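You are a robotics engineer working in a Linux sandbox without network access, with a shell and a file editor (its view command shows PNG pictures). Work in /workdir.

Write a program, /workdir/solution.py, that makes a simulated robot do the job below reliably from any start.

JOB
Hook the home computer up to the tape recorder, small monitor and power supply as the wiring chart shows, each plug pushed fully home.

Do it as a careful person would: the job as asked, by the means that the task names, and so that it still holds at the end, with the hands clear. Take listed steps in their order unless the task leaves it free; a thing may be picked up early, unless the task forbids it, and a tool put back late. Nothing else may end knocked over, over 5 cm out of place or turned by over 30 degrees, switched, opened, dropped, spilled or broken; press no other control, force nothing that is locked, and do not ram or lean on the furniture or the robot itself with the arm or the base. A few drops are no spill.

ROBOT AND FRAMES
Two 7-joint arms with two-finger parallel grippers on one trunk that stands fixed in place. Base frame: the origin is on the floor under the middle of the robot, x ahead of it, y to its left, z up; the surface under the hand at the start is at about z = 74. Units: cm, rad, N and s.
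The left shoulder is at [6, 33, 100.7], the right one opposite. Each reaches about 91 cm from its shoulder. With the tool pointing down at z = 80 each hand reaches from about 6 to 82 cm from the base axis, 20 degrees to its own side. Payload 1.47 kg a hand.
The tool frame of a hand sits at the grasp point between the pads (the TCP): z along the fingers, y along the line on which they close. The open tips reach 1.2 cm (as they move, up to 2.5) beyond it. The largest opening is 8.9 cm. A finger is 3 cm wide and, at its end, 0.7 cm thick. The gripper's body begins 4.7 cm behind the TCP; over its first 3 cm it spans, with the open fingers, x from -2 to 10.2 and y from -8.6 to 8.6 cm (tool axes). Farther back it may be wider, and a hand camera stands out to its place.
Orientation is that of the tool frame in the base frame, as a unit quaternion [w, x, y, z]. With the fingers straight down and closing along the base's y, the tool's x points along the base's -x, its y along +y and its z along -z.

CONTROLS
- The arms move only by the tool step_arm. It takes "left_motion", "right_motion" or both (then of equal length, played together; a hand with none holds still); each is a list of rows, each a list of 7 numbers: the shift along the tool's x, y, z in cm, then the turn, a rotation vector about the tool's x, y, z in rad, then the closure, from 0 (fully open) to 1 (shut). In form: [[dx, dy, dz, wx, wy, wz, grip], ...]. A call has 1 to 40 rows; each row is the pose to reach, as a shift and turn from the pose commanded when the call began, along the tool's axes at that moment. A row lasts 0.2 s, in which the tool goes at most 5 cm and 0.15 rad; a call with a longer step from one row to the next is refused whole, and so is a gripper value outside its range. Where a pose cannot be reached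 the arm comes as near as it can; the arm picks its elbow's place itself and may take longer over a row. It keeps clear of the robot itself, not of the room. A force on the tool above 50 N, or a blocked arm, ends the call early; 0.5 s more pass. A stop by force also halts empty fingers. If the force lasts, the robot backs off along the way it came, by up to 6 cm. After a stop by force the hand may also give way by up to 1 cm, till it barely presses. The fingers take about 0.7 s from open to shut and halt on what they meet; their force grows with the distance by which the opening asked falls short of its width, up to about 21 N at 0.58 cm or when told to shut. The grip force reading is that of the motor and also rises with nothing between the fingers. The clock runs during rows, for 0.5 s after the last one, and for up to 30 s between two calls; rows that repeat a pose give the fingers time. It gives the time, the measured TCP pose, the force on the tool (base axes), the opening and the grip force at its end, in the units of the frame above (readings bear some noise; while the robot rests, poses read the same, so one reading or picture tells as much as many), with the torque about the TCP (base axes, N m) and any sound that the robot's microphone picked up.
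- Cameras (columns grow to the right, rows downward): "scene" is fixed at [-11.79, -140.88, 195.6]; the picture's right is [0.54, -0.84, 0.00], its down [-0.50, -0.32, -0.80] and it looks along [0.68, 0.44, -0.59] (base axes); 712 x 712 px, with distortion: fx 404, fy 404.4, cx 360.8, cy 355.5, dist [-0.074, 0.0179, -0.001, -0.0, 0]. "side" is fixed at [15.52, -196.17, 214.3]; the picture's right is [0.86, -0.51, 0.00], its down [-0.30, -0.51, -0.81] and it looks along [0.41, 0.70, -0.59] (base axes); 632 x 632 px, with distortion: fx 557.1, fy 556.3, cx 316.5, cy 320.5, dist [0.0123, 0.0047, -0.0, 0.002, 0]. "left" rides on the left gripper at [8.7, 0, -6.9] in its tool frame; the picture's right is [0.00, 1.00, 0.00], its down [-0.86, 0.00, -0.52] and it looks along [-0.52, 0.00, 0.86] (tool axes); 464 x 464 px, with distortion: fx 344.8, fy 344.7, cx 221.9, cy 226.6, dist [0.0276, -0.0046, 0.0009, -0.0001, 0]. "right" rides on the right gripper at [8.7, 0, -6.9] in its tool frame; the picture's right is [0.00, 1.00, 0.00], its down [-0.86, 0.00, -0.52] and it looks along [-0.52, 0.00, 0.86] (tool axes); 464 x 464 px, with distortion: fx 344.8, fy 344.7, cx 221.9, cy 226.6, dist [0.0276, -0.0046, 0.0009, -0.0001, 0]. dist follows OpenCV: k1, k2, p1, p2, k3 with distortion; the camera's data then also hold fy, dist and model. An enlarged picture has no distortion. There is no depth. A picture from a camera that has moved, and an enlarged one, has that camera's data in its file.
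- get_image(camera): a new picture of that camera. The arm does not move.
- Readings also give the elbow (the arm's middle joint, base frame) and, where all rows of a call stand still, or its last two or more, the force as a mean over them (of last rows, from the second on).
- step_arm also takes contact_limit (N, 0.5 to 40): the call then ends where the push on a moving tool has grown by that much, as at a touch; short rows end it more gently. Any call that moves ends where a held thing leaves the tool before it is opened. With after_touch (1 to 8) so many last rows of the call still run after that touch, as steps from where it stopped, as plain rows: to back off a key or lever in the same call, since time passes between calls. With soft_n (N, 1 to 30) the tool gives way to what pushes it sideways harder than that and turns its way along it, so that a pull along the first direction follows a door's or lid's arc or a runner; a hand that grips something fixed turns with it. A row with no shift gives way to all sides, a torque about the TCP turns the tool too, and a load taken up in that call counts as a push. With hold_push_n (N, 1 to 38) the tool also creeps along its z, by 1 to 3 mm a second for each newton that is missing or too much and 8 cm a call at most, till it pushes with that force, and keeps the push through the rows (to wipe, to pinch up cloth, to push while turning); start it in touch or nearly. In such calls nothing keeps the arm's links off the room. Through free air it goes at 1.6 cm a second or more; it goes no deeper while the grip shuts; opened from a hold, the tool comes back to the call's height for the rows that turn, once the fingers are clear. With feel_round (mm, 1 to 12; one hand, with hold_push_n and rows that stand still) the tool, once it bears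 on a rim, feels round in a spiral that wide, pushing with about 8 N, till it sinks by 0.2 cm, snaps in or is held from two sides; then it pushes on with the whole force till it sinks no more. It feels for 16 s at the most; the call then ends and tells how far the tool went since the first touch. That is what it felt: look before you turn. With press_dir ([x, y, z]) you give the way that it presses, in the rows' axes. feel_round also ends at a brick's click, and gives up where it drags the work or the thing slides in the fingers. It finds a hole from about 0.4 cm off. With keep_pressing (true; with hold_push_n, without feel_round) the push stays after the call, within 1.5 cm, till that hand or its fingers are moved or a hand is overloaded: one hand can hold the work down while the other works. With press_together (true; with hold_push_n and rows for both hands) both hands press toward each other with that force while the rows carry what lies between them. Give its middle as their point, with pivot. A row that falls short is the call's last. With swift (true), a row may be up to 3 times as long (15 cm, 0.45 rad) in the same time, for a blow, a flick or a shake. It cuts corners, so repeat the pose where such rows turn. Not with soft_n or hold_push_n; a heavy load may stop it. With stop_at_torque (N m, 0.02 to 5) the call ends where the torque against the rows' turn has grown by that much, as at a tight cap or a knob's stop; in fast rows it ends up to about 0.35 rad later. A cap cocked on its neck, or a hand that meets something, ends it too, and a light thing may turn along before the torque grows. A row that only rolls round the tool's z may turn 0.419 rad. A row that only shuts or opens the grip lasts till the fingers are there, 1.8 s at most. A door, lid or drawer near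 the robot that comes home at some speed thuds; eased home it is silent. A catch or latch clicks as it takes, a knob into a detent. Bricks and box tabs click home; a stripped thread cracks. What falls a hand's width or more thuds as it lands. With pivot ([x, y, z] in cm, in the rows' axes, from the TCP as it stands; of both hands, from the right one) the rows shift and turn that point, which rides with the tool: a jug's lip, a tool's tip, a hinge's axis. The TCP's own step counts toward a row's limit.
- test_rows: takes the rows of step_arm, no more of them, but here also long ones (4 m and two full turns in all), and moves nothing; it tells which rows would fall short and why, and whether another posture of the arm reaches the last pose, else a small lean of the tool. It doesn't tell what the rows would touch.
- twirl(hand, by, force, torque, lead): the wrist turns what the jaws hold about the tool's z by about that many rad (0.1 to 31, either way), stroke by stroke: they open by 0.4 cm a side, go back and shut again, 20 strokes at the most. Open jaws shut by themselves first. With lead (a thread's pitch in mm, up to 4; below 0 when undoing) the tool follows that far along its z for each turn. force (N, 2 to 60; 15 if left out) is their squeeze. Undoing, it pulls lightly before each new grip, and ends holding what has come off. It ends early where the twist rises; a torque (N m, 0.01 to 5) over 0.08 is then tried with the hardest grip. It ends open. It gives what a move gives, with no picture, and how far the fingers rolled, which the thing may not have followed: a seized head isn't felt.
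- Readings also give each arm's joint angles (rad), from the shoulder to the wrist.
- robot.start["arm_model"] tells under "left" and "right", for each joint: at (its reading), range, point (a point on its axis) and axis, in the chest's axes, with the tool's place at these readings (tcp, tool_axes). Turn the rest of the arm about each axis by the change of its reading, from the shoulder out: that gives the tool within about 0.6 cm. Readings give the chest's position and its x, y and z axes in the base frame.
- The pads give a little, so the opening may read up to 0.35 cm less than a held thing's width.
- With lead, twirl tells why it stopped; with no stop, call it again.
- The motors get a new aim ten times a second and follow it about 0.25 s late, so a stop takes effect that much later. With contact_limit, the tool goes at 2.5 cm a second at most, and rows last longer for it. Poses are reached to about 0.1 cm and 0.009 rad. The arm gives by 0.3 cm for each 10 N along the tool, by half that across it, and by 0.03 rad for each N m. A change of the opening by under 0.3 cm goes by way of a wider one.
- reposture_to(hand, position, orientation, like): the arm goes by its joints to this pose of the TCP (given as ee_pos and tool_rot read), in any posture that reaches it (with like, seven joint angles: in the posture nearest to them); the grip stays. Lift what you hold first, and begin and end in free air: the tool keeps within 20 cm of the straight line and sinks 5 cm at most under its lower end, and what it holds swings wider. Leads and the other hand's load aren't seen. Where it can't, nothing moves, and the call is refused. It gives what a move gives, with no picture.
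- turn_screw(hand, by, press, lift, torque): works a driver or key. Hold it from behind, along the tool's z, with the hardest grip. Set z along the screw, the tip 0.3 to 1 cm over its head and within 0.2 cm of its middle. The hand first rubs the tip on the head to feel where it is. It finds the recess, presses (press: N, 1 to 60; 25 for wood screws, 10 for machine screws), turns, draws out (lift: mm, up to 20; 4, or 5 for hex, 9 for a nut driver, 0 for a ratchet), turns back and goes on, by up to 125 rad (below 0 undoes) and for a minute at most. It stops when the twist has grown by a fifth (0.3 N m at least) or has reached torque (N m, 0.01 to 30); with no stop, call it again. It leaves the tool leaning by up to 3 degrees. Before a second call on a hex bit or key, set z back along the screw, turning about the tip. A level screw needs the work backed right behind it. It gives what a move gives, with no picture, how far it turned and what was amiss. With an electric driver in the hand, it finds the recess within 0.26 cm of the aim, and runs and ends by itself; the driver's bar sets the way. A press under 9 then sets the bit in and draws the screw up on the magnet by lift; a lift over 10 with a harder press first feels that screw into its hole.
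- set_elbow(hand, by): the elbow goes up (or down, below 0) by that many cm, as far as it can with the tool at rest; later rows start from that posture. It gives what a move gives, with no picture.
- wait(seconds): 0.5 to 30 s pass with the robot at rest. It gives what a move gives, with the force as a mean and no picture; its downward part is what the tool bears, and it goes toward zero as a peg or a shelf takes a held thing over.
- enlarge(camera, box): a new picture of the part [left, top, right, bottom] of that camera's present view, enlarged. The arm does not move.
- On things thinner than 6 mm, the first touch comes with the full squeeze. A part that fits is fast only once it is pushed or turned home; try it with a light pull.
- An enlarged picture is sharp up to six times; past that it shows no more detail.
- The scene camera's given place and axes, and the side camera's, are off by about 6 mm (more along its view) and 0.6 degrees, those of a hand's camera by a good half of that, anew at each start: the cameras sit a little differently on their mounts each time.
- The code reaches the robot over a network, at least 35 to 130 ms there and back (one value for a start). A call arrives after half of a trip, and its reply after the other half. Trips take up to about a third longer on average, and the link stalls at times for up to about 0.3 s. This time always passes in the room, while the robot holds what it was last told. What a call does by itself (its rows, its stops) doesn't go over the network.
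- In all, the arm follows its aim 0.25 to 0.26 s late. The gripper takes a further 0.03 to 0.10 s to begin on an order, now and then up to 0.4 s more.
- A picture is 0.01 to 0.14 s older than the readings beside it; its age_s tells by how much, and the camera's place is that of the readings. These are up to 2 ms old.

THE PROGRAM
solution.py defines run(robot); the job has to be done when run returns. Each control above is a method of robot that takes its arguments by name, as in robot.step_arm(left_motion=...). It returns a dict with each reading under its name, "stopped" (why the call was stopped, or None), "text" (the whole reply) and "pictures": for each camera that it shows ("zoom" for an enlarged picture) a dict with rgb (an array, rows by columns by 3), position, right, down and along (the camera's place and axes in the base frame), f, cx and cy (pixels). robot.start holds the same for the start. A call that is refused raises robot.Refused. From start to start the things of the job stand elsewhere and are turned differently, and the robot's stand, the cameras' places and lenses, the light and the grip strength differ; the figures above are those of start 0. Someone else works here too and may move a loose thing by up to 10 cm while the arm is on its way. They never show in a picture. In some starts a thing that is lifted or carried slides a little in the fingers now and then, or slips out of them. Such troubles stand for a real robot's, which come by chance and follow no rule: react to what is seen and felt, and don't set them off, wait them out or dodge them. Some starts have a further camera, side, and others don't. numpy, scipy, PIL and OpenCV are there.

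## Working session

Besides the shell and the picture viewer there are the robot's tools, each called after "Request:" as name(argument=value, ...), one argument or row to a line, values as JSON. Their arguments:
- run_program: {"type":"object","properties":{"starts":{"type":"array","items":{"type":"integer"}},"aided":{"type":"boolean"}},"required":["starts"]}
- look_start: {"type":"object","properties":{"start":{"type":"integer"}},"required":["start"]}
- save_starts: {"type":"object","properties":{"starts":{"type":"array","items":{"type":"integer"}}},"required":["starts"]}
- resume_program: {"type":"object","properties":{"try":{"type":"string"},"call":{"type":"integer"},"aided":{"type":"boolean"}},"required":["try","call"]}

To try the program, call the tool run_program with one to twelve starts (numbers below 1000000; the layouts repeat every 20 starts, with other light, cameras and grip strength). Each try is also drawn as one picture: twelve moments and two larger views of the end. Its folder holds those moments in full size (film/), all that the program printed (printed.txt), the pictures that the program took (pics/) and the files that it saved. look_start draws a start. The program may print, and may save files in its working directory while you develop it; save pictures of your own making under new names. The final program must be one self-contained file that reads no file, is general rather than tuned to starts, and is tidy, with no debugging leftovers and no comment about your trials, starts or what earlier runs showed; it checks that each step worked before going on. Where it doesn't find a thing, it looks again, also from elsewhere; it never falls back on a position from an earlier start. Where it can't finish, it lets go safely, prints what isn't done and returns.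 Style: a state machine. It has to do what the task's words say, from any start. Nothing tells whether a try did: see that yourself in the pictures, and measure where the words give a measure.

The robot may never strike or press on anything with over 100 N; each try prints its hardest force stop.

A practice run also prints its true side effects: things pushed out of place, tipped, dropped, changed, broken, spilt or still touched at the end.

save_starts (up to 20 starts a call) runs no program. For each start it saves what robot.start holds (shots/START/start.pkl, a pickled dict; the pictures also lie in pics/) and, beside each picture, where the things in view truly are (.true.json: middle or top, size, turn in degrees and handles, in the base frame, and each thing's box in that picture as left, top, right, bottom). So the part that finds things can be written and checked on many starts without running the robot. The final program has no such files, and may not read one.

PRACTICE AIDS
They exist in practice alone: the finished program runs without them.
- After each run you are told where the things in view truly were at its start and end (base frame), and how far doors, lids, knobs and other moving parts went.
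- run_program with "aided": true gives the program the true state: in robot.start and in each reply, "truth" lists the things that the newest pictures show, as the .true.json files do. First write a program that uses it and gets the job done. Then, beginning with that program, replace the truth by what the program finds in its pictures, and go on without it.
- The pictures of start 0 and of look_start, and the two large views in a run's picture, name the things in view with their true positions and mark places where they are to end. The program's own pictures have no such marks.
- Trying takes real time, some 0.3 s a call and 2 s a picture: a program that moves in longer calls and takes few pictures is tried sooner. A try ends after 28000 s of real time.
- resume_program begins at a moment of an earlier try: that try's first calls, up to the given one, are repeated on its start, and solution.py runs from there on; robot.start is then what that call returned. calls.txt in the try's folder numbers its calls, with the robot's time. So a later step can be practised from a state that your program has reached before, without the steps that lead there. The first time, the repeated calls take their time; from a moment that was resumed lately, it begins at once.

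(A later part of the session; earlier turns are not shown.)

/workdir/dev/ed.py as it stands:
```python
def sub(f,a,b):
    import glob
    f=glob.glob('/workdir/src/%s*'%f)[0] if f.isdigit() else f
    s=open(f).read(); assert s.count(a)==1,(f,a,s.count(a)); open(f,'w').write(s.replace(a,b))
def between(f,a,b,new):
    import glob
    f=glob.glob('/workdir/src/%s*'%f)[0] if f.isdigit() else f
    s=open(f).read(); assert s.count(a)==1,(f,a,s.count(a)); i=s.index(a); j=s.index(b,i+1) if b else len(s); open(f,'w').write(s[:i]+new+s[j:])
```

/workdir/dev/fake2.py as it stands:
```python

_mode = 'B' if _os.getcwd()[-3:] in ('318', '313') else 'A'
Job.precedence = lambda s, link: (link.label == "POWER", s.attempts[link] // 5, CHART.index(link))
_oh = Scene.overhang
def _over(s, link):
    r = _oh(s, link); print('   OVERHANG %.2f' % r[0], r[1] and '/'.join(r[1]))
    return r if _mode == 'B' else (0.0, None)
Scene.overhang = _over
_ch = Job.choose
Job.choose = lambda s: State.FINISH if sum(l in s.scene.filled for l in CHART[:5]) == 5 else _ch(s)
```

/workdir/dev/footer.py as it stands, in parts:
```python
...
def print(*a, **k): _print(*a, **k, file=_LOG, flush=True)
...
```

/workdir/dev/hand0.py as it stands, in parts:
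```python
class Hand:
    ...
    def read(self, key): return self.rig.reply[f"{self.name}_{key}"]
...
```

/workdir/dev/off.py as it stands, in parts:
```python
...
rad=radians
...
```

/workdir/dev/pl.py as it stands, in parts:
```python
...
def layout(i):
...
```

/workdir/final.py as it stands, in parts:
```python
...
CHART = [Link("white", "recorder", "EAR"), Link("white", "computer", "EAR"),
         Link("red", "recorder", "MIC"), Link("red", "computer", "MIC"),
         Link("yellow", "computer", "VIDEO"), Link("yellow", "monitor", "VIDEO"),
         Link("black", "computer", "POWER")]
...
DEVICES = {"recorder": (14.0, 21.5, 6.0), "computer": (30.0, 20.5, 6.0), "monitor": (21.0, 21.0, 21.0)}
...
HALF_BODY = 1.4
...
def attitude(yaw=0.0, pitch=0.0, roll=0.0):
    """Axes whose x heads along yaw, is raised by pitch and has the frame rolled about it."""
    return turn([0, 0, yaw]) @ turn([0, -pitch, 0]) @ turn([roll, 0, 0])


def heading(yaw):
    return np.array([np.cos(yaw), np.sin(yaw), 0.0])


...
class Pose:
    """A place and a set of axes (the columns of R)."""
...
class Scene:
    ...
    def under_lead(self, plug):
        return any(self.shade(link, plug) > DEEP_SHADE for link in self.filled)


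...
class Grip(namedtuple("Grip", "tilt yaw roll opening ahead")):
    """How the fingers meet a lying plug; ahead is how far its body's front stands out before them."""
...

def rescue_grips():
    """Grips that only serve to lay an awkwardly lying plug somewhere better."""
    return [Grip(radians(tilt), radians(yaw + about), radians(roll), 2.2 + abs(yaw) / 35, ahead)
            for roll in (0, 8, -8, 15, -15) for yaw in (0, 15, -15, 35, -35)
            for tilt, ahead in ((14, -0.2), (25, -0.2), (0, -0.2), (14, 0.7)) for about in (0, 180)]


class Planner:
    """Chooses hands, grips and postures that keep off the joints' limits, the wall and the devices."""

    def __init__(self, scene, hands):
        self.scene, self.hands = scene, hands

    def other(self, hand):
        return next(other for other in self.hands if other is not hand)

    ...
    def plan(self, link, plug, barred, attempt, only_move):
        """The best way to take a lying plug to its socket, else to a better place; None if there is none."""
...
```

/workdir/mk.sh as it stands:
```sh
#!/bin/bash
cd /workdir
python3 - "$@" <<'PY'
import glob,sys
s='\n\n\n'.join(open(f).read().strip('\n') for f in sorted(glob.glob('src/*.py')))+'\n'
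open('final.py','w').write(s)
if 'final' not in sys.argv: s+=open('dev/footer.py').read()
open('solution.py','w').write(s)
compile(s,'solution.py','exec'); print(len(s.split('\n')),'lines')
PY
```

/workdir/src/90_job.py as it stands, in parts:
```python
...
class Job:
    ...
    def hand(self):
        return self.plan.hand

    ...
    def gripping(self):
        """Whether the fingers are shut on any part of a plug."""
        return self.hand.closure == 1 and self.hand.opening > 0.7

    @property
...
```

Request:
run_program(
  starts=[304,302,310,312,314,307,318,313],
  aided=true,
)

```text
start 304: the program ran to its end; ended at 901 s after 463 calls; force stops 0; side effects: none; picture: runs/020_start304/film.png
truly, at the start (base frame, cm): white lead middle [38.1, 18.8, 74.3]; white plug middle [46.4, 24.5, 74.6], turned -92.0 degrees; white plug middle [46.0, 12.5, 74.6], turned -92.0 degrees; red lead middle [45.4, 33.3, 74.3]; red plug middle [55.9, 44.1, 74.6], turned -95.0 degrees; red plug middle [53.8, 20.7, 74.6], turned -95.0 degrees; yellow lead middle [39.9, -0.9, 74.3]; yellow plug middle [54.1, 12.6, 74.6], turned -108.0 degrees; yellow plug middle [44.8, -16.9, 74.6], turned -108.0 degrees; black lead middle [47.4, -8.0, 74.4]; black plug middle [51.4, 0.5, 74.6], turned -90.0 degrees; tape recorder middle [69.3, 34.5, 77.3], turned -90.0 degrees; home computer middle [69.0, 10.2, 77.5], turned -92.0 degrees; power supply middle [70.5, -11.5, 78.5], turned -90.0 degrees; small monitor middle [68.6, -28.2, 84.5], turned -91.0 degrees
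truly, at the end (base frame, cm): white lead middle [49.7, 24.8, 75.9]; white plug middle [57.3, 31.5, 77.0], turned -90.0 degrees; white plug middle [57.1, 20.4, 77.0], turned -90.0 degrees; red lead middle [48.1, 25.6, 75.4]; red plug middle [57.3, 37.5, 77.0], turned -90.0 degrees; red plug middle [57.2, 13.4, 77.0], turned -90.0 degrees; yellow lead middle [46.8, -6.3, 74.9]; yellow plug middle [54.0, 12.5, 74.6], turned -83.0 degrees; yellow plug middle [57.0, -21.8, 77.0], turned -91.0 degrees; black lead middle [47.4, -8.0, 74.4]; black plug middle [51.4, 0.5, 74.6], turned -90.0 degrees; small monitor middle [68.6, -28.2, 84.5], turned -91.0 degrees; tape recorder middle [69.3, 34.5, 77.3], turned -90.0 degrees; power supply middle [70.5, -11.5, 78.5], turned -90.0 degrees
home 5 attempts 23 calls 463

start 302: the program ran to its end; ended at 411 s after 207 calls; force stops 0; side effects: none; picture: runs/020_start302/film.png
truly, at the start (base frame, cm): white lead middle [30.2, 29.8, 74.4]; white plug middle [39.4, 33.4, 74.6], turned -105.0 degrees; white plug middle [36.8, 22.4, 74.6], turned -103.0 degrees; red lead middle [30.3, 29.7, 74.4]; red plug middle [40.0, 41.0, 74.6], turned -92.0 degrees; red plug middle [39.5, 18.7, 74.6], turned -82.0 degrees; yellow lead middle [25.1, -7.1, 74.3]; yellow plug middle [37.9, 6.0, 74.6], turned -102.0 degrees; yellow plug middle [31.6, -24.3, 74.6], turned -102.0 degrees; black lead middle [37.4, -8.0, 74.4]; black plug middle [41.4, 0.5, 74.6], turned -90.0 degrees; small monitor middle [55.3, -28.2, 84.5], turned -88.0 degrees; power supply middle [60.5, -11.5, 78.5], turned -90.0 degrees; tape recorder middle [59.3, 34.5, 77.3], turned -90.0 degrees; home computer middle [59.8, 10.0, 77.5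], turned -90.0 degrees
truly, at the end (base frame, cm): white lead middle [39.7, 25.9, 75.7]; white plug middle [47.3, 31.5, 77.0], turned -90.0 degrees; white plug middle [48.3, 20.5, 77.0], turned -90.0 degrees; red lead middle [38.8, 25.4, 75.6]; red plug middle [47.3, 37.5, 77.0], turned -91.0 degrees; red plug middle [48.3, 13.5, 77.0], turned -90.0 degrees; yellow lead middle [31.4, -6.4, 74.8]; yellow plug middle [48.1, 6.5, 77.0], turned -90.0 degrees; yellow plug middle [31.6, -24.4, 74.6], turned -114.0 degrees; black lead middle [37.4, -8.0, 74.4]; black plug middle [41.4, 0.5, 74.6], turned -90.0 degrees; home computer middle [59.8, 10.0, 77.5], turned -90.0 degrees; power supply middle [60.5, -11.5, 78.5], turned -90.0 degrees; tape recorder middle [59.3, 34.5, 77.3], turned -90.0 degrees; small monitor middle [55.3, -28.2, 84.5], turned -88.0 degrees; wiring chart middle [85.3, 16.1, 87.3], turned -96.0 degrees
home 5 attempts 9 calls 207

start 310: the program ran to its end; ended at 892 s after 433 calls; force stops 0; side effects: none; picture: runs/020_start310/film.png
truly, at the start (base frame, cm): white lead middle [50.5, 31.9, 74.4]; white plug middle [60.1, 35.0, 74.6], turned -106.0 degrees; white plug middle [56.7, 24.4, 74.6], turned -104.0 degrees; red lead middle [51.4, 28.0, 74.4]; red plug middle [57.4, 41.4, 74.6], turned -81.0 degrees; red plug middle [63.7, 18.8, 74.6], turned -78.0 degrees; yellow lead middle [42.5, -6.6, 74.2]; yellow plug middle [49.7, 10.2, 74.6], turned -81.0 degrees; yellow plug middle [54.7, -20.4, 74.6], turned -81.0 degrees; black lead middle [56.6, -8.3, 74.4]; black plug middle [60.5, 0.3, 74.6], turned -89.0 degrees; power supply middle [79.8, -11.4, 78.5], turned -89.0 degrees; small monitor middle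 [77.4, -28.6, 84.5], turned -94.0 degrees; tape recorder middle [79.3, 34.5, 77.3], turned -90.0 degrees
truly, at the end (base frame, cm): white lead middle [59.8, 26.0, 75.7]; white plug middle [67.4, 31.5, 77.0], turned -90.0 degrees; white plug middle [68.3, 20.5, 77.0], turned -90.0 degrees; red lead middle [59.2, 24.6, 75.0]; red plug middle [67.3, 37.5, 77.0], turned -91.0 degrees; red plug middle [67.8, 17.7, 74.6], turned -40.0 degrees; yellow lead middle [56.6, -7.0, 75.4]; yellow plug middle [68.1, 6.5, 77.0], turned -90.0 degrees; yellow plug middle [66.1, -21.7, 76.9], turned -92.0 degrees; black lead middle [56.8, -8.6, 74.4]; black plug middle [60.5, 0.3, 74.6], turned -89.0 degrees
home 5 attempts 21 calls 433

start 312: the program ran to its end; ended at 396 s after 202 calls; force stops 0; side effects: none; picture: runs/020_start312/film.png
truly, at the start (base frame, cm): white lead middle [33.5, 25.9, 74.3]; white plug middle [41.3, 32.3, 74.6], turned -87.0 degrees; white plug middle [41.9, 20.3, 74.6], turned -87.0 degrees; red lead middle [28.9, 33.1, 74.3]; red plug middle [42.6, 39.3, 74.6], turned -116.0 degrees; red plug middle [32.3, 18.3, 74.6], turned -116.0 degrees; yellow lead middle [31.3, -7.3, 74.3]; yellow plug middle [43.3, 6.5, 74.6], turned -99.0 degrees; yellow plug middle [38.7, -24.2, 74.6], turned -99.0 degrees; black lead middle [37.4, -8.0, 74.4]; black plug middle [41.4, 0.5, 74.6], turned -90.0 degrees; tape recorder middle [59.0, 33.8, 77.3], turned -89.0 degrees; small monitor middle [55.1, -27.6, 84.5], turned -90.0 degrees; power supply middle [60.5, -11.5, 78.5], turned -90.0 degrees; home computer middle [59.8, 10.0, 77.5], turned -90.0 degrees
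truly, at the end (base frame, cm): white lead middle [39.6, 25.3, 76.0]; white plug middle [47.3, 30.6, 77.0], turned -89.0 degrees; white plug middle [48.3, 20.5, 77.0], turned -90.0 degrees; red lead middle [38.3, 24.9, 75.4]; red plug middle [47.2, 36.6, 77.0], turned -89.0 degrees; red plug middle [48.3, 13.5, 77.0], turned -90.0 degrees; yellow lead middle [33.8, -7.2, 74.9]; yellow plug middle [48.1, 6.5, 77.0], turned -90.0 degrees; yellow plug middle [38.7, -24.2, 74.6], turned -101.0 degrees; black lead middle [37.4, -8.0, 74.4]; black plug middle [41.4, 0.5, 74.6], turned -91.0 degrees; home computer middle [59.8, 10.0, 77.5], turned -90.0 degrees; power supply middle [60.5, -11.5, 78.5], turned -90.0 degrees; tape recorder middle [59.2, 33.8, 77.3], turned -89.0 degrees; small monitor middle [55.1, -27.6, 84.5], turned -90.0 degrees; wiring chart middle [85.7, 20.4, 87.3], turned -94.0 degrees
home 5 attempts 7 calls 202

start 314: the program ran to its end; ended at 354 s after 176 calls; force stops 0; side effects: none; picture: runs/020_start314/film.png
truly, at the start (base frame, cm): white lead middle [35.4, 24.3, 74.6]; white plug middle [40.6, 32.6, 74.7], turned -71.0 degrees; white plug middle [45.3, 22.3, 74.6], turned -66.0 degrees; red lead middle [37.7, 28.0, 74.3]; red plug middle [47.7, 39.3, 74.6], turned -92.0 degrees; red plug middle [46.7, 15.9, 74.6], turned -91.0 degrees; yellow lead middle [31.8, -14.3, 74.3]; yellow plug middle [35.7, 3.6, 74.6], turned -70.0 degrees; yellow plug middle [46.4, -25.6, 74.6], turned -70.0 degrees; black lead middle [42.4, -8.0, 74.4]; black plug middle [46.4, 0.5, 74.6], turned -90.0 degrees; power supply middle [65.5, -11.5, 78.5], turned -90.0 degrees; small monitor middle [63.0, -28.3, 84.5],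 turned -90.0 degrees; tape recorder middle [63.1, 33.6, 77.3], turned -90.0 degrees; home computer middle [62.7, 9.2, 77.5], turned -91.0 degrees
truly, at the end (base frame, cm): white lead middle [43.5, 25.4, 76.0]; white plug middle [51.6, 30.6, 77.0], turned -90.0 degrees; white plug middle [51.8, 20.2, 77.0], turned -92.0 degrees; red lead middle [42.1, 25.1, 75.4]; red plug middle [51.6, 36.6, 77.0], turned -90.0 degrees; red plug middle [51.5, 13.2, 77.0], turned -92.0 degrees; yellow lead middle [39.3, -9.0, 75.0]; yellow plug middle [51.1, 6.2, 77.0], turned -92.0 degrees; yellow plug middle [46.3, -25.6, 74.6], turned -93.0 degrees; black lead middle [42.4, -8.0, 74.4]; black plug middle [46.4, 0.5, 74.6], turned -90.0 degrees; home computer middle [62.9, 9.3, 77.5], turned -92.0 degrees; power supply middle [65.5, -11.5, 78.5], turned -90.0 degrees; tape recorder middle [63.5, 33.6, 77.3], turned -90.0 degrees; blue wiping cloth middle [42.3, -62.2, 85.1]; small monitor middle [63.0, -28.3, 84.5], turned -90.0 degrees
home 5 attempts 5 calls 176

start 307: the program ran to its end; ended at 345 s after 180 calls; force stops 0; side effects: none; picture: runs/020_start307/film.png
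truly, at the start (base frame, cm): white lead middle [33.1, 17.5, 74.4]; white plug middle [40.5, 24.3, 74.6], turned -85.0 degrees; white plug middle [41.8, 12.3, 74.6], turned -84.0 degrees; red lead middle [31.5, 28.5, 74.3]; red plug middle [41.8, 39.6, 74.6], turned -94.0 degrees; red plug middle [40.2, 16.1, 74.6], turned -93.0 degrees; yellow lead middle [23.7, -7.9, 74.3]; yellow plug middle [32.0, 8.4, 74.6], turned -84.0 degrees; yellow plug middle [35.0, -22.4, 74.6], turned -84.0 degrees; black lead middle [34.8, -8.3, 74.4]; black plug middle [38.7, 0.1, 74.6], turned -90.0 degrees; tape recorder middle [59.3, 34.5, 77.3], turned -90.0 degrees; power supply middle [57.9, -11.8, 78.5], turned -90.0 degrees; home computer middle [59.7, 9.7, 77.5], turned -90.0 degrees; small monitor middle [57.7, -29.7, 84.5], turned -96.0 degrees
truly, at the end (base frame, cm): white lead middle [39.7, 25.7, 76.1]; white plug middle [47.4, 31.5, 77.0], turned -90.0 degrees; white plug middle [48.3, 20.1, 77.0], turned -90.0 degrees; red lead middle [38.7, 25.4, 75.4]; red plug middle [47.3, 37.5, 77.0], turned -91.0 degrees; red plug middle [48.3, 13.1, 77.0], turned -90.0 degrees; yellow lead middle [32.2, -6.7, 75.0]; yellow plug middle [48.1, 6.1, 77.0], turned -90.0 degrees; yellow plug middle [35.1, -22.5, 74.6], turned -94.0 degrees; black lead middle [34.8, -8.3, 74.4]; black plug middle [38.7, 0.1, 74.6], turned -90.0 degrees; home computer middle [59.7, 9.7, 77.5], turned -90.0 degrees; power supply middle [57.9, -11.8, 78.5], turned -90.0 degrees; tape recorder middle [59.3, 34.5, 77.3], turned -90.0 degrees; small monitor middle [57.7, -29.7, 84.5], turned -96.0 degrees; wiring chart middle [88.1, 14.2, 87.3], turned -99.0 degrees
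home 5 attempts 6 calls 180

start 318: the program ran to its end; ended at 353 s after 178 calls; force stops 0; side effects: none; picture: runs/020_start318/film.png
truly, at the start (base frame, cm): white lead middle [36.8, 27.8, 74.5]; white plug middle [43.8, 35.0, 74.6], turned -78.0 degrees; white plug middle [45.9, 23.4, 74.6], turned -81.0 degrees; red lead middle [36.6, 27.1, 74.4]; red plug middle [44.2, 39.6, 74.6], turned -87.0 degrees; red plug middle [47.8, 16.5, 74.6], turned -84.0 degrees; yellow lead middle [30.3, -5.6, 74.3]; yellow plug middle [34.7, 12.2, 74.6], turned -72.0 degrees; yellow plug middle [44.5, -17.2, 74.6], turned -72.0 degrees; black lead middle [42.4, -8.0, 74.4]; black plug middle [46.4, 0.5, 74.6], turned -90.0 degrees; tape recorder middle [64.3, 34.5, 77.3], turned -90.0 degrees; small monitor middle [60.2, -28.7, 84.5], turned -90.0 degrees; power supply middle [65.5, -11.5, 78.5], turned -90.0 degrees; home computer middle [64.8, 10.0, 77.5], turned -90.0 degrees
truly, at the end (base frame, cm): white lead middle [44.7, 25.7, 75.8]; white plug middle [52.4, 31.5, 77.0], turned -90.0 degrees; white plug middle [53.3, 20.5, 77.0], turned -90.0 degrees; red lead middle [43.8, 25.5, 75.5]; red plug middle [53.3, 13.5, 77.0], turned -90.0 degrees; yellow lead middle [38.3, -5.6, 74.8]; yellow plug middle [53.1, 6.5, 77.0], turned -90.0 degrees; yellow plug middle [44.5, -17.2, 74.6], turned -71.0 degrees; black lead middle [42.4, -8.0, 74.4]; black plug middle [46.4, 0.5, 74.6], turned -90.0 degrees; home computer middle [64.8, 10.0, 77.5], turned -90.0 degrees; power supply middle [65.5, -11.5, 78.5], turned -90.0 degrees; tape recorder middle [64.3, 34.5, 77.3], turned -90.0 degrees; small monitor middle [60.2, -28.7, 84.5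], turned -90.0 degrees; blue wiping cloth middle [42.3, -62.2, 85.1]; steel dish middle [58.5, -57.5, 86.6], turned -90.0 degrees
home 5 attempts 7 calls 178

start 313: the program ran to its end; ended at 360 s after 184 calls; force stops 0; side effects: none; picture: runs/020_start313/film.png
truly, at the start (base frame, cm): white lead middle [39.7, 36.7, 74.4]; white plug middle [49.9, 38.9, 74.6], turned -110.0 degrees; white plug middle [44.7, 28.6, 74.6], turned -110.0 degrees; red lead middle [38.3, 31.0, 74.5]; red plug middle [46.0, 45.1, 74.6], turned -74.0 degrees; red plug middle [49.0, 21.1, 74.6], turned -78.0 degrees; yellow lead middle [32.9, 2.4, 74.2]; yellow plug middle [41.8, 18.4, 74.6], turned -87.0 degrees; yellow plug middle [43.6, -12.6, 74.6], turned -87.0 degrees; black lead middle [47.4, -3.0, 74.4]; black plug middle [51.4, 5.5, 74.6], turned -90.0 degrees; power supply middle [70.5, -6.5, 78.5], turned -90.0 degrees; small monitor middle [65.9, -24.4, 84.5], turned -98.0 degrees; home computer middle [69.4, 14.5, 77.5], turned -89.0 degrees; tape recorder middle [69.3, 39.5, 77.3], turned -90.0 degrees
truly, at the end (base frame, cm): white lead middle [49.6, 31.0, 75.6]; white plug middle [57.8, 24.8, 77.0], turned -89.0 degrees; red lead middle [48.7, 29.2, 75.5]; red plug middle [57.9, 17.8, 77.0], turned -89.0 degrees; yellow lead middle [40.5, 0.5, 74.8]; yellow plug middle [57.8, 10.8, 77.0], turned -89.0 degrees; yellow plug middle [43.6, -12.6, 74.6], turned -85.0 degrees; black lead middle [47.4, -3.0, 74.4]; black plug middle [51.4, 5.5, 74.6], turned -90.0 degrees; home computer middle [69.4, 14.5, 77.5], turned -89.0 degrees; power supply middle [70.5, -6.5, 78.5], turned -90.0 degrees; tape recorder middle [69.3, 39.5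, 77.3], turned -90.0 degrees; blue wiping cloth middle [47.3, -57.2, 85.1]; small monitor middle [65.9, -24.4, 84.5], turned -98.0 degrees; steel dish middle [63.5, -52.5, 86.6], turned -90.0 degrees; wiring chart middle [97.8, 6.9, 87.3], turned -79.0 degrees
home 5 attempts 7 calls 184
```

```bash
cd /workdir; python3 dev/seq.py '020*' | cut -c1-200; grep -h OVERHANG runs/020*/log.txt | sort | uniq -c | sort -k3 -n -r | head -12; grep -v "^   plugs\|track\|wall\|calib\|devices" runs/020_start310/log.txt | awk '/APPROACH red\/computer/{c++} c>=1' | cut -c1-150 | head -70
```

```text
020_start302 ST.+
  whi/com/EAR@50:a.a.S.agciPrvOK.
  red/rec/MIC@95:a.agciPrvOK.
  red/com/MIC@129:agcL.agciPrvOK.
  yel/com/VID@176:agciPrvOKZ END calls 207 rt 874
020_start304 ST.+
  whi/com/EAR@49:a.agciPrvOK.(resc)
  red/rec/MIC@81:agL.agciPrvOK.(resc)
  red/com/MIC@127:agL.S.(resc)a.S.(resc)agL.agL.agciPrvOK.
  yel/com/VID@222:S.(noplan).S.(noplan).
  yel/mon/VID@240:S.agciPrvOK.
  yel/com/VID@317:S.(noplan).S.(noplan).S. DEV ABORTZ END calls 463 rt 1838
020_start307 ST.+
  whi/com/EAR@49:a.agciPrvOK.++
  yel/com/VID@148:agciPrvOKZ END calls 180 rt 745
020_start310 ST.+
  whi/com/EAR@46:a.agciPrvOK.
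  red/rec/MIC@78:a.(resc)agL.agciPrvOK.(resc)
  red/com/MIC@127:a.S.(noplan).S.(noplan).++
  red/com/MIC@287:S..S..S. DEV ABORTZ END calls 433 rt 1772
020_start312 ST.+
  whi/com/EAR@53:agciL.S.agciPrvOK.+
  red/com/MIC@136:a.agciPrvOK.
  yel/com/VID@169:agciPrvOKZ END calls 202 rt 842
020_start313 ST.+
  whi/com/EAR@51:a.agciPrvOK.
  red/rec/MIC@86:a.agciPrvOK.+
  yel/com/VID@151:agciPrvOKZ END calls 184 rt 792
020_start314 ST.+
  whi/com/EAR@50:S.agciPrvOK.++
  yel/com/VID@147:agciPrvOKZ END calls 176 rt 751
020_start318 ST.++
  red/rec/MIC@76:a.a.S.agciPrvOK.+
  yel/com/VID@149:agciPrvOKZ END calls 178 rt 775
      1    OVERHANG 0.68 yellow/computer/VIDEO
      1    OVERHANG 0.66 red/computer/MIC
      1    OVERHANG 0.65 red/computer/MIC
      2    OVERHANG 0.54 yellow/computer/VIDEO
      4    OVERHANG 0.53 yellow/computer/VIDEO
      2    OVERHANG 0.45 red/computer/MIC
      2    OVERHANG 0.36 red/computer/MIC
      1    OVERHANG 0.30 red/computer/MIC
      1    OVERHANG 0.29 red/computer/MIC
      1    OVERHANG 0.28 red/computer/MIC
      1    OVERHANG 0.18 yellow/computer/VIDEO
      2    OVERHANG 0.15 red/computer/MIC
APPROACH red/computer/MIC call 127 t 271 rt 596
   #128 step l 7 p [62.79 37.55 90.04] F [ 0.2  0.1 -0.2] w 2.79/0  
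   #129 step l 4 p [62.79 37.55 90.04] F [ 0.  -0.3 -0.6] w 2.21/0  
   #130 repo l [-2.5 -0.6  2.6  1.5  0.1  1.2 -2.7] p [63.37 18.29 92.73] F [ 0.8 -0.9 -0.2] w 2.21/0  
   #131 step l 4 p [63.32 18.23 85.74] F [ 0.3 -1.3  0.1] w 2.21/0  
CHOOSE red/computer/MIC call 132 t 291 rt 618
   OVERHANG 0.03 yellow/computer/VIDEO
SURVEY red/computer/MIC call 132 t 291 rt 618
   #133 step l 6 p [60.36 18.29 90.03] F [ 0.1 -0.5  0. ] w 2.21/0  
   route left [ 45.55  32.93 100.  ] 2
   #134 repo l [ 0.1 -0.8  0.2  2.4  0.1  1.4 -2.9] p [ 34.04  25.03 107.  ] F [0.1 0.3 0.2] w 2.21/0  
   #135 repo l [-1.4 -1.   1.   2.3  0.9  1.4  2.4] p [ 45.54  32.88 100.07] F [ 0.2 -0.7 -1.3] w 2.21/0  
   #136 step l 4 p [ 45.55  32.91 100.04] F [0.2 0.4 0.3] w 8.90/0  
   #140 repo r [ 1.7 -0.2 -1.   2.1 -0.3  1.  -2.3] p [45.48 -4.97 99.96] F [ 0.8 -0.3 -0.1] w 0.02/22  
   #141 step r 4 p [45.46 -4.98 99.94] F [-0.1  0.7  0.2] w 8.91/0  
   #145 repo r [ 1.3 -0.7 -0.9  2.4 -0.7  1.2 -2.4] p [ 45.38 -25.08  99.97] F [-0.3 -0.2  0.6] w 8.91/0  
   #149 repo l [-1.5 -0.8  1.2  2.1  0.7  1.6  2.5] p [ 45.31  32.87 100.02] F [-0.2 -0.2  0.5] w 8.90/0  
   #153 repo r [ 2.5 -0.6 -1.5  1.8 -0.6  1.5 -2.1] p [ 45.27  -5.07 100.01] F [-1.  -0.3 -0.2] w 8.91/0  
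   #157 repo r [ 1.8 -0.8 -1.2  2.  -0.7  1.6 -2.4] p [ 45.56 -24.9   99.96] F [-0.1 -0.4  0.4] w 8.91/0  
   #161 repo l [-1.7 -0.8  1.4  1.9  0.8  1.4  2.7] p [ 55.48  24.03 100.02] F [ 0.3 -0.3  0.2] w 8.90/0  
   #165 repo r [ 2.1 -0.8 -1.4  1.8 -0.8  1.4 -2.3] p [ 55.51 -20.97  99.98] F [-0.9  0.   0.1] w 8.91/0  
   #169 repo r [ 1.8 -0.9 -1.3  1.9 -0.9  1.5 -2.5] p [ 54.63 -34.05 100.01] F [0.4 0.6 0.1] w 8.91/0  
   #173 repo l [-1.1 -1.2  0.6  2.7  0.8  1.4  2.3] p [ 34.63  35.63 100.04] F [ 0.7 -0.2 -0.3] w 8.90/0  
   #177 repo r [ 2.2 -0.4 -1.1  2.1 -0.6  1.2 -1.8] p [35.45  2.03 99.99] F [-1.2 -0.2 -0.5] w 8.91/0  
   #181 repo r [ 1.6 -1.  -0.7  2.5 -0.8  1.4 -1.9] p [ 35.39 -17.92  99.97] F [ 0.   0.1 -0.4] w 8.91/0  
CHOOSE red/computer/MIC call 184 t 413 rt 876
   OVERHANG 0.03 yellow/computer/VIDEO
   plan 0.2s None
CHOOSE red/computer/MIC call 184 t 413 rt 876
   OVERHANG 0.03 yellow/computer/VIDEO
SURVEY red/computer/MIC call 184 t 413 rt 876
   #185 repo l [-1.2 -0.9  0.9  2.4  0.8  1.3  2.5] p [ 45.33  32.99 100.04] F [-0.9 -0.7 -0.5] w 8.90/0  
   #189 repo r [ 2.2 -0.6 -1.3  2.  -0.8  1.2 -1.9] p [ 45.44  -4.98 100.02] F [ 0.3 -0.4  0.9] w 8.91/0  
   #193 repo r [ 1.6 -1.  -1.   2.3 -0.9  1.4 -2.2] p [ 45.32 -25.06 100.03] F [ 0.6 -1.1  0.7] w 8.91/0  
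   #197 repo l [-1.5 -0.8  1.2  2.1  0.7  1.6  2.5] p [ 45.24  32.99 100.06] F [ 0.4 -0.1 -0.2] w 8.90/0  
   #201 repo r [ 2.5 -0.8 -1.5  1.8 -0.7  1.6 -2. ] p [45.21 -5.11 99.94] F [ 1.  -0.2  0.2] w 8.91/0  
   #205 repo r [ 1.8 -0.9 -1.2  2.  -0.8  1.6 -2.3] p [ 45.48 -25.11  99.96] F [-0.4  0.2  0.1] w 8.91/0  
   #209 repo l [-1.6 -0.8  1.4  1.9  0.8  1.4  2.7] p [ 55.44  24.03 100.01] F [-0.5  0.4 -1.2] w 8.90/0  
   #213 repo r [ 2.3 -0.8 -1.5  1.7 -0.9  1.5 -2.2] p [ 55.47 -13.98 100.02] F [ 0.1 -0.5 -0.1] w 8.91/0  
   #217 repo r [ 1.8 -0.9 -1.3  1.9 -0.9  1.5 -2.5] p [ 55.43 -34.08  99.96] F [-0.3 -0.4  0.6] w 8.91/0  
   #221 repo l [-1.1 -1.2  0.7  2.6  0.8  1.4  2.3] p [ 35.48  35.59 100.02] F [ 0.3 -0.4 -0.9] w 8.90/0  
   #225 repo r [ 2.2 -0.4 -1.1  2.1 -0.6  1.2 -1.8] p [35.56  1.99 99.98] F [ 0.7  0.3 -0.6] w 8.91/0  
   #229 repo r [ 1.6 -1.  -0.7  2.5 -0.8  1.4 -1.9] p [ 35.45 -18.13  99.98] F [ 0.4 -0.3 -0.1] w 8.91/0  
CHOOSE red/computer/MIC call 232 t 525 rt 1099
   OVERHANG 0.04 yellow/computer/VIDEO
   plan 0.2s None
CHOOSE red/computer/MIC call 232 t 525 rt 1099
   OVERHANG 0.00 black/computer/POWER
   plan 7.9s ('right', array([18.,  0.,  0.]), (2.5, 0.25), 25, True)
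APPROACH yellow/computer/VIDEO call 232 t 525 rt 1107
   #233 repo l [-1.1 -1.1  0.5  2.4  0.6  1.7  2.2] p [ 32.04  34.59 108.07] F [-0.7 -0.4 -0.4] w 8.90/0  
   #234 step r 4 p [ 35.4  -18.09  99.98] F [ 0.3 -0.2  0.4] w 2.46/0  
   #235 repo r [-1.4 -0.5  2.2  1.8  0.3  0.8 -2.6] p [48.42 10.11 92.87] F [-0.2  0.3  0. ] w 2.46/0  
   #236 step r 4 p [48.4  10.1  85.78] F [-0.2  0.2 -0.5] w 2.46/0  
GRASP yellow/computer/VIDEO call 237 t 552 rt 1134
   #238 step r 4 p [48.45  9.88 79.31] F [-0.2 -0.6 -0.2] w 2.46/0  
   v111   refit 0.3s [51.01 10.42 74.6 ] 9.4 (err [-0.07  0.01  0.  ] 0.4) m 0.50 shift [0.1  0.01 0.  ] pitch 0.0 roll 0
   #240 step r 10 p [48.58 10.04 76.86] F [-0.2  0.   0.6] w 2.46/0  
   #241 step r 4 p [48.58 10.04 76.86] F [ 0.2 -0.3  0. ] w 1.41/28  
   v112   refit 2.4s [51.05 10.36 74.62] 8.8 (err [-0.04 -0.06  0.02] -0.2) m 0.40 shift [ 0.03 -0.09  0.02] pitch -0.4 roll -4
   held [51.02 10.35 74.64] 8.8 (err [-0.08 -0.06  0.04] -0.2)
CARRY yellow/computer/VIDEO call 242 t 564 rt 1148
   #243 step r 20 p [62.    6.44 81.83] F [ 0.6 -0.1 -0.7] w 1.41/28  
   #245 step r 7 p [64.51  6.43 78.44] F [-0.7 -0.3  1.2] w 1.41/28  
AIM yellow/computer/VIDEO call 245 t 577 rt 1172
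   v114   ring [69.46  6.48 77.  ] [-0.03 -0.01  0.  ] true err [-0.09 -0.02  0.  ]
   refit 3.2s [67.02  6.45 76.23] 0.2 (err [-0.08  0.05  0.03] 0.2) m 0.48 shift [0.04 0.09 0.  ] pitch -0.0 roll 1
   held [67.02  6.45 76.23] 0.2 (err [-0.08  0.05  0.03] 0.2)
PUSH yellow/computer/VIDEO call 246 t 577 rt 1176
   #247 step r 4 p [65.65  6.46 79.17] F [-0.2  0.4 -0.1] w 1.41/28  
```

```bash
cd /workdir; grep -v "track\|wall\|calib\|devices\| repo " runs/020_start304/log.txt | awk '/APPROACH red\/computer/{c++} /CARRY red\/computer/{exit} c>=1' | grep -v "plugs [0-9.s]* \(black\|white\|yellow\)" | cut -c1-170 | head -80; ls runs/020_start304/v0[2-6]*.pkl | wc -l
```

```text
APPROACH red/computer/MIC call 127 t 257 rt 569
   #128 step l 7 p [52.91 37.53 89.99] F [-0.2 -0.2 -0.2] w 2.45/0  
   #129 step l 4 p [52.91 37.52 89.98] F [0.1 0.5 0.2] w 2.19/0  
   #131 step l 4 p [52.52 20.92 85.81] F [-0.3  0.2  0.4] w 2.19/0  
   plugs 0.6s red [55.11 20.56 74.6 ] -8.6 (err [ 0.05 -0.4   0.  ] -24.6) q1.94
GRASP red/computer/MIC call 132 t 270 rt 587
   #133 step l 4 p [52.58 20.95 79.31] F [-0.3 -0.8 -0.8] w 2.19/0  
   v037   refit 0.4s [54.84 20.86 74.6 ] -7.2 (err [-0.13 -0.03  0.  ] -23.2) m 0.20 shift [-0.32  0.26  0.  ] pitch 0.0 roll 0
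   #135 step l 10 p [52.14 21.22 77.61] F [-0.1  0.2  0.3] w 2.19/0 stopped in row 6 (left hand): the force on the tool changed by as much as was asked 
   held [54.47 20.9  76.09] -7.4 (err [-0.45 -0.01  1.37] -25.4 tp 2)
LAY_DOWN red/computer/MIC call 135 t 278 rt 599
   #136 step l 4 p [52.14 21.23 77.62] F [-0.6 -0.3  0.2] w 2.19/0  
   #137 step l 9 p [49.08 21.27 89.96] F [-0.1  0.1  0.1] w 2.19/0  
   plugs 0.9s red [54.17 20.81 74.6 ] 15.3 (err [-0.82 -0.01  0.  ] -2.7) q1.14
CHOOSE red/computer/MIC call 138 t 286 rt 615
   OVERHANG 0.53 yellow/computer/VIDEO
SURVEY red/computer/MIC call 138 t 286 rt 615
   #140 step l 4 p [ 34.77  33.45 100.  ] F [-0.3 -0.4 -0.4] w 8.89/0  
   plugs 3.5s red [54.68 21.31 74.6 ] 10.1 (err [-0.17  0.31  0.  ] -7.9) q1.14; [53.44 20.46 74.6 ] 10.1 (err [-1.62 -0.12  0.  ] -7.9) q1.01
   #145 step r 4 p [34.71 -4.46 99.96] F [-0.2  0.  -0.4] w 8.85/0  
   plugs 4.6s red [54.6  21.07 74.6 ] 19.4 (err [-0.33  0.11  0.  ] 1.4) q1.40
CHOOSE red/computer/MIC call 148 t 304 rt 666
   OVERHANG 0.54 yellow/computer/VIDEO
   plan 6.3s ('left', array([ 14., -15.,   0.]), (2.6285714285714286, 0.7), -65, False)
APPROACH red/computer/MIC call 148 t 304 rt 675
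   #150 step l 4 p [ 34.78  33.45 100.01] F [ 0.  -0.1 -1. ] w 2.66/0  
   #152 step l 4 p [52.05 20.59 85.78] F [-0.6 -0.1 -0.5] w 2.66/0  
CHOOSE red/computer/MIC call 153 t 327 rt 698
   OVERHANG 0.53 yellow/computer/VIDEO
SURVEY red/computer/MIC call 153 t 327 rt 698
   #154 step l 6 p [48.98 20.44 90.06] F [ 0.5 -0.4  0.1] w 2.66/0  
   #156 step l 4 p [ 34.81  33.44 100.02] F [ 0.4 -0.4  0.4] w 8.91/0  
   plugs 2.8s red [54.65 21.08 74.6 ] 4.9 (err [-0.28  0.1   0.  ] -13.1) q1.14
   plugs 4.1s red [54.58 21.15 74.6 ] 19.6 (err [-0.32  0.19  0.  ] 1.6) q1.40
CHOOSE red/computer/MIC call 163 t 347 rt 735
   OVERHANG 0.54 yellow/computer/VIDEO
   plan 6.3s ('left', array([ 14., -15.,   0.]), (2.6285714285714286, 0.7), -65, False)
APPROACH red/computer/MIC call 163 t 347 rt 745
   #165 step l 4 p [ 34.79  33.47 100.01] F [ 0.2 -0.5  0.5] w 2.67/0  
   #167 step l 4 p [51.91 20.62 85.79] F [ 0.2  0.1 -0.2] w 2.67/0  
   plugs 0.8s red [54.05 20.7  74.6 ] 13.5 (err [-0.97 -0.08  0.  ] -4.5) q1.18
GRASP red/computer/MIC call 168 t 368 rt 770
   #169 step l 4 p [51.14 20.32 79.2 ] F [0.4 0.9 0.1] w 2.67/0  
   v053   refit 0.4s [54.35 20.93 74.6 ] 16.2 (err [-0.61  0.04  0.  ] -1.8) m 0.23 shift [0.35 0.15 0.  ] pitch 0.0 roll 0
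   #171 step l 10 p [51.63 20.42 76.81] F [-0.3  0.3  1.9] w 2.67/0  
   #172 step l 4 p [51.63 20.43 76.82] F [0.2 0.6 2.7] w 1.37/24  
   held [53.98 20.46 75.31] 0.9 (err [-1.14 -0.15  0.71] -7.1)
LAY_DOWN red/computer/MIC call 172 t 380 rt 791
   #173 step l 8 p [50.81 17.44 77.38] F [0.6 0.8 0.1] w 1.33/23 stopped in row 7 (left hand): the force on the tool changed by as much as was asked 
   #174 step l 2 p [50.8  17.42 77.  ] F [0.4 2.2 0.2] w 1.33/24  
   #175 step l 4 p [50.81 17.41 76.89] F [-0.3  0.1 -0.2] w 2.61/0  
   #176 step l 10 p [50.81 17.44 80.02] F [ 0.8  0.9 -1.8] w 2.65/0 stopped in row 3 (left hand): the force on the tool changed by as much as was asked 
   #177 step l 8 p [50.92 17.49 81.46] F [ 1.   1.7 -1.4] w 2.65/1 stopped in row 3 (left hand): the force on the tool changed by as much as was asked 
   #178 step l 18 p [50.71 17.43 81.62] F [ 0.8  0.7 -5. ] w 2.65/0 stopped in row 7 (left hand): the force on the tool changed by as much as was asked 
   #179 step l 19 p [47.86 17.39 90.15] F [ 0.2 -1.2 -0.1] w 2.60/0  
   plugs 0.9s red [54.17 17.51 74.6 ] 3.6 (err [-0.12  0.02  0.  ] -1.4) q1.89
CHOOSE red/computer/MIC call 180 t 398 rt 846
   OVERHANG 0.53 yellow/computer/VIDEO
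   plan 0.5s ('left', array([3., 0., 0.]), (2.5, 0.35), -65, True)
APPROACH red/computer/MIC call 180 t 398 rt 847
   #182 step l 4 p [52.18 17.4  85.6 ] F [ 0.3  0.2 -1. ] w 2.60/0  
   plugs 0.9s red [54.3 17.5 74.6] 4.5 (err [ 0.   -0.01  0.  ] -0.5) q1.87
GRASP red/computer/MIC call 183 t 405 rt 857
   #184 step l 4 p [52.42 17.39 79.01] F [-0.4 -0.4  1.7] w 2.60/0  
   v056   refit 0.4s [54.3  17.55 74.6 ] 4.6 (err [0.01 0.05 0.  ] -0.4) m 0.41 shift [0.01 0.05 0.  ] pitch 0.0 roll 0
   #186 step l 10 p [52.51 17.42 76.98] F [-0.9 -1.5  3. ] w 2.60/0 stopped in row 10 (left hand): the force on the tool changed by as much as was asked 
   #187 step l 2 p [52.51 17.43 76.91] F [-0.6 -0.5  5.4] w 2.60/0  
   #188 step l 4 p [52.6  17.58 77.01] F [0.3 1.3 7. ] w 1.41/24  
   held [54.62 17.75 75.09] 4.6 (err [ 0.22 -0.08  0.49] -0.4)
LAY_DOWN red/computer/MIC call 188 t 417 rt 885
   #189 step l 11 p [51.51 15.8  77.06] F [ 0.  -0.6 -0.2] w 1.41/24  
   #190 step l 2 p [51.48 15.75 77.01] F [ 0.1 -0.5  0.4] w 1.41/24 stopped in row 2 (left hand): the force on the tool changed by as much as was asked 
   #191 step l 4 p [51.48 15.75 77.  ] F [-0.1  0.9 -0.6] w 2.49/0  
   #192 step l 10 p [48.49 15.8  90.05] F [0.2 0.  1.6] w 2.49/0  
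   plugs 0.8s red [53.09 15.66 74.6 ] -2.4 (err [-0.11 -0.    0.  ] -0.4) q1.91
CHOOSE red/computer/MIC call 193 t 430 rt 924
   OVERHANG 0.68 yellow/computer/VIDEO
   plan 0.5s ('left', array([3., 0., 0.]), (2.5, 0.35), -65, True)
APPROACH red/computer/MIC call 193 t 430 rt 924
   #195 step l 4 p [51.09 15.68 85.48] F [-0.1 -0.2  0.1] w 2.49/0  
50
```

```bash
cd /workdir; export OMP_NUM_THREADS=1 OPENBLAS_NUM_THREADS=1; python3 - <<'E'
exec(open('dev/ed.py').read())
between('80','def rescue_grips():','class Planner:','''def rescue_grips():
    """Grips that only serve to lay an awkwardly lying plug somewhere better."""
    by_body = [Grip(radians(tilt), radians(yaw + about), radians(roll), 2.2 + abs(yaw) / 35, ahead)
               for roll in (0, 8, -8, 15, -15) for yaw in (0, 15, -15, 35, -35)
               for tilt, ahead in ((14, -0.2), (25, -0.2), (0, -0.2), (14, 0.7)) for about in (0, 180)]
    by_boot = [Grip(radians(tilt), radians(yaw), 0.0, 2.2 + abs(yaw) / 20, 2 * HALF_BODY + behind)
               for tilt in (3, 14) for yaw in (0, 12, -12) for behind in (0.2, 1.2)]
    return by_body + by_boot


''')
sub('90','''        """Whether the fingers are shut on any part of a plug."""
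        return self.hand.closure == 1 and self.hand.opening > 0.7
''','''        """Whether the fingers are shut on as much as the planned part of a plug, body or boot."""
        return self.hand.closure == 1 and self.hand.opening > (0.7 if self.plan.grip.ahead < HALF_BODY else 0.2)
''')
E
cat > dev/t18.py <<'E'
exec(open('dev/pl.py').read())
for L,link,P,filled in ((10,CHART[3],(67.8,17.7,50),CHART[:3]),(4,CHART[4],(54,12.5,7),CHART[:4]),(4,CHART[4],(55.6,13.3,0),CHART[:4]),(4,CHART[3],(57.5,17,80),CHART[:3]),(4,CHART[5],(55,-20,10),CHART[:5]),(4,CHART[5],(56,-20,-70),CHART[:5])):
    sc,hands,pl=layout(L); sc.trust=dict.fromkeys(DEVICES,1); sc.filled=set(filled)
    plug=Pose(np.array([*P[:2],74.6])+1.2*heading(rad(P[2])),attitude(rad(P[2])))
    p=pl.plan(link,plug,set(),1,sc.under_lead(plug)); print(P,p and (p.hand.name,np.degrees(p.grip[:3]).round(),p.grip[3:],p.direct))
E
python3 dev/t18.py
```

```text
(67.8, 17.7, 50) ('left', array([ 14., -12.,   0.]), (2.8000000000000003, 4.0), False)
(54, 12.5, 7) ('right', array([14.,  0.,  0.]), (2.2, 0.7), False)
(55.6, 13.3, 0) ('left', array([3., 0., 0.]), (2.2, 3.0), False)
(57.5, 17, 80) None
(55, -20, 10) ('right', array([21.,  0.,  0.]), (2.5, 0.25), True)
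(56, -20, -70) None
```

```bash
cd /workdir; sed -i 's/^_LIMIT, _RETRIES = .*/_LIMIT, _RETRIES = 400, 22/' dev/footer.py; ./mk.sh; cat dev/fake2.py >> solution.py; rm -f runs/020*/v*.pkl
```

```text
1740 lines
```

Request:
run_program(
  starts=[310,324,330,344],
  aided=true,
)

```text
start 310: the program ran to its end; ended at 718 s after 344 calls; force stops 0; side effects: none; picture: runs/021_start310/film.png
truly, at the start (base frame, cm): white lead middle [50.5, 31.9, 74.4]; white plug middle [60.1, 35.0, 74.6], turned -106.0 degrees; white plug middle [56.7, 24.4, 74.6], turned -104.0 degrees; red lead middle [51.4, 28.0, 74.4]; red plug middle [57.4, 41.4, 74.6], turned -81.0 degrees; red plug middle [63.7, 18.8, 74.6], turned -78.0 degrees; yellow lead middle [42.5, -6.6, 74.2]; yellow plug middle [49.7, 10.2, 74.6], turned -81.0 degrees; yellow plug middle [54.7, -20.4, 74.6], turned -81.0 degrees; black lead middle [56.6, -8.3, 74.4]; black plug middle [60.5, 0.3, 74.6], turned -89.0 degrees; power supply middle [79.8, -11.4, 78.5], turned -89.0 degrees; small monitor middle [77.4, -28.6, 84.5], turned -94.0 degrees; tape recorder middle [79.3, 34.5, 77.3], turned -90.0 degrees
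truly, at the end (base frame, cm): white lead middle [59.7, 25.8, 75.8]; white plug middle [67.4, 31.5, 77.0], turned -90.0 degrees; white plug middle [68.3, 20.5, 77.0], turned -90.0 degrees; red lead middle [58.8, 25.5, 75.7]; red plug middle [67.4, 37.5, 77.0], turned -90.0 degrees; red plug middle [68.3, 13.5, 77.0], turned -89.0 degrees; yellow lead middle [56.6, -7.0, 75.3]; yellow plug middle [68.1, 6.5, 76.9], turned -90.0 degrees; yellow plug middle [66.1, -21.7, 76.9], turned -93.0 degrees; black lead middle [56.7, -8.5, 74.4]; black plug middle [60.5, 0.3, 74.6], turned -89.0 degrees; tape recorder middle [79.3, 34.5, 77.3], turned -90.0 degrees; home computer middle [79.8, 10.0, 77.5], turned -90.0 degrees; blue wiping cloth middle [57.3, -62.2, 85.1]
home 6 attempts 14 calls 344

start 324: the program ran to its end; ended at 812 s after 406 calls; force stops 0; side effects: none; picture: runs/021_start324/film.png
truly, at the start (base frame, cm): white lead middle [38.1, 18.8, 74.3]; white plug middle [46.4, 24.5, 74.6], turned -92.0 degrees; white plug middle [46.0, 12.5, 74.6], turned -92.0 degrees; red lead middle [45.4, 33.3, 74.3]; red plug middle [55.9, 44.1, 74.6], turned -95.0 degrees; red plug middle [53.8, 20.7, 74.6], turned -95.0 degrees; yellow lead middle [39.9, -0.9, 74.3]; yellow plug middle [54.1, 12.6, 74.6], turned -108.0 degrees; yellow plug middle [44.8, -16.9, 74.6], turned -108.0 degrees; black lead middle [47.4, -8.0, 74.4]; black plug middle [51.4, 0.5, 74.6], turned -90.0 degrees; power supply middle [70.5, -11.5, 78.5], turned -90.0 degrees; small monitor middle [68.6, -28.2, 84.5], turned -91.0 degrees; home computer middle [69.0, 10.2, 77.5], turned -92.0 degrees; tape recorder middle [69.3, 34.5, 77.3], turned -90.0 degrees
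truly, at the end (base frame, cm): white lead middle [49.5, 23.6, 76.6]; white plug middle [57.3, 31.5, 77.0], turned -90.0 degrees; white plug middle [55.6, 18.5, 77.0], turned -85.0 degrees; red lead middle [48.2, 24.5, 75.3]; red plug middle [57.3, 37.5, 77.0], turned -90.0 degrees; red plug middle [56.3, 11.5, 77.0], turned -85.0 degrees; yellow lead middle [46.2, -10.8, 75.3]; yellow plug middle [56.6, 4.5, 77.0], turned -85.0 degrees; yellow plug middle [57.0, -21.8, 76.9], turned -90.0 degrees; black lead middle [47.4, -8.0, 74.4]; black plug middle [51.4, 0.5, 74.6], turned -90.0 degrees; home computer middle [68.0, 9.0, 77.5], turned -85.0 degrees; power supply middle [70.5, -11.5, 78.5], turned -90.0 degrees; tape recorder middle [69.3, 34.5, 77.3], turned -90.0 degrees; small monitor middle [68.6, -28.2, 84.5], turned -91.0 degrees; wiring chart middle [97.5, 9.4, 87.3], turned -79.0 degrees
home 5 attempts 18 calls 406

start 330: the program ran to its end; ended at 418 s after 212 calls; force stops 0; side effects: none; picture: runs/021_start330/film.png
truly, at the start (base frame, cm): white lead middle [50.5, 31.9, 74.4]; white plug middle [60.1, 35.0, 74.6], turned -106.0 degrees; white plug middle [56.7, 24.4, 74.6], turned -104.0 degrees; red lead middle [51.4, 28.0, 74.4]; red plug middle [57.4, 41.4, 74.6], turned -81.0 degrees; red plug middle [63.7, 18.8, 74.6], turned -78.0 degrees; yellow lead middle [42.5, -6.6, 74.2]; yellow plug middle [49.7, 10.2, 74.6], turned -81.0 degrees; yellow plug middle [54.7, -20.4, 74.6], turned -81.0 degrees; black lead middle [56.6, -8.3, 74.4]; black plug middle [60.5, 0.3, 74.6], turned -89.0 degrees
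truly, at the end (base frame, cm): white lead middle [59.8, 26.2, 75.6]; white plug middle [67.4, 31.5, 77.0], turned -90.0 degrees; white plug middle [68.3, 20.5, 77.0], turned -90.0 degrees; red lead middle [58.8, 24.7, 75.5]; red plug middle [67.3, 37.5, 77.0], turned -90.0 degrees; red plug middle [68.3, 13.5, 77.0], turned -90.0 degrees; yellow lead middle [51.8, -5.7, 74.8]; yellow plug middle [68.1, 6.5, 77.1], turned -91.0 degrees; yellow plug middle [54.8, -20.5, 74.6], turned -88.0 degrees; black lead middle [56.6, -8.3, 74.4]; black plug middle [60.5, 0.3, 74.6], turned -89.0 degrees; home computer middle [79.8, 10.0, 77.5], turned -90.0 degrees; power supply middle [79.8, -11.4, 78.5], turned -89.0 degrees; tape recorder middle [79.3, 34.5, 77.3], turned -90.0 degrees; small monitor middle [77.4, -28.6, 84.5], turned -94.0 degrees; wiring chart middle [106.4, 7.0, 87.3], turned -100.0 degrees
home 5 attempts 9 calls 212

start 344: the program ran to its end; ended at 600 s after 308 calls; force stops 0; side effects: none; picture: runs/021_start344/film.png
truly, at the start (base frame, cm): white lead middle [38.1, 18.8, 74.3]; white plug middle [46.4, 24.5, 74.6], turned -92.0 degrees; white plug middle [46.0, 12.5, 74.6], turned -92.0 degrees; red lead middle [45.4, 33.3, 74.3]; red plug middle [55.9, 44.1, 74.6], turned -95.0 degrees; red plug middle [53.8, 20.7, 74.6], turned -95.0 degrees; yellow lead middle [39.9, -0.9, 74.3]; yellow plug middle [54.1, 12.6, 74.6], turned -108.0 degrees; yellow plug middle [44.8, -16.9, 74.6], turned -108.0 degrees; black lead middle [47.4, -8.0, 74.4]; black plug middle [51.4, 0.5, 74.6], turned -90.0 degrees; tape recorder middle [69.3, 34.5, 77.3], turned -90.0 degrees; home computer middle [69.0, 10.2, 77.5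], turned -92.0 degrees
truly, at the end (base frame, cm): white lead middle [49.7, 25.9, 75.6]; white plug middle [57.3, 31.5, 77.0], turned -90.0 degrees; white plug middle [57.9, 21.1, 77.0], turned -92.0 degrees; red lead middle [48.1, 26.0, 75.4]; red plug middle [57.3, 37.5, 77.0], turned -90.0 degrees; red plug middle [57.7, 14.1, 77.0], turned -92.0 degrees; yellow lead middle [46.7, -8.0, 75.3]; yellow plug middle [57.3, 7.1, 77.0], turned -92.0 degrees; yellow plug middle [57.0, -21.8, 77.0], turned -91.0 degrees; black lead middle [48.0, -9.1, 74.4]; black plug middle [51.7, 0.6, 74.6], turned -85.0 degrees; home computer middle [69.0, 10.2, 77.5], turned -92.0 degrees; tape recorder middle [69.3, 34.5, 77.3], turned -90.0 degrees; power supply middle [70.5, -11.5, 78.5], turned -90.0 degrees; blue wiping cloth middle [47.3, -62.2, 85.1]; small monitor middle [68.6, -28.2, 84.5], turned -91.0 degrees
home 6 attempts 15 calls 308
```

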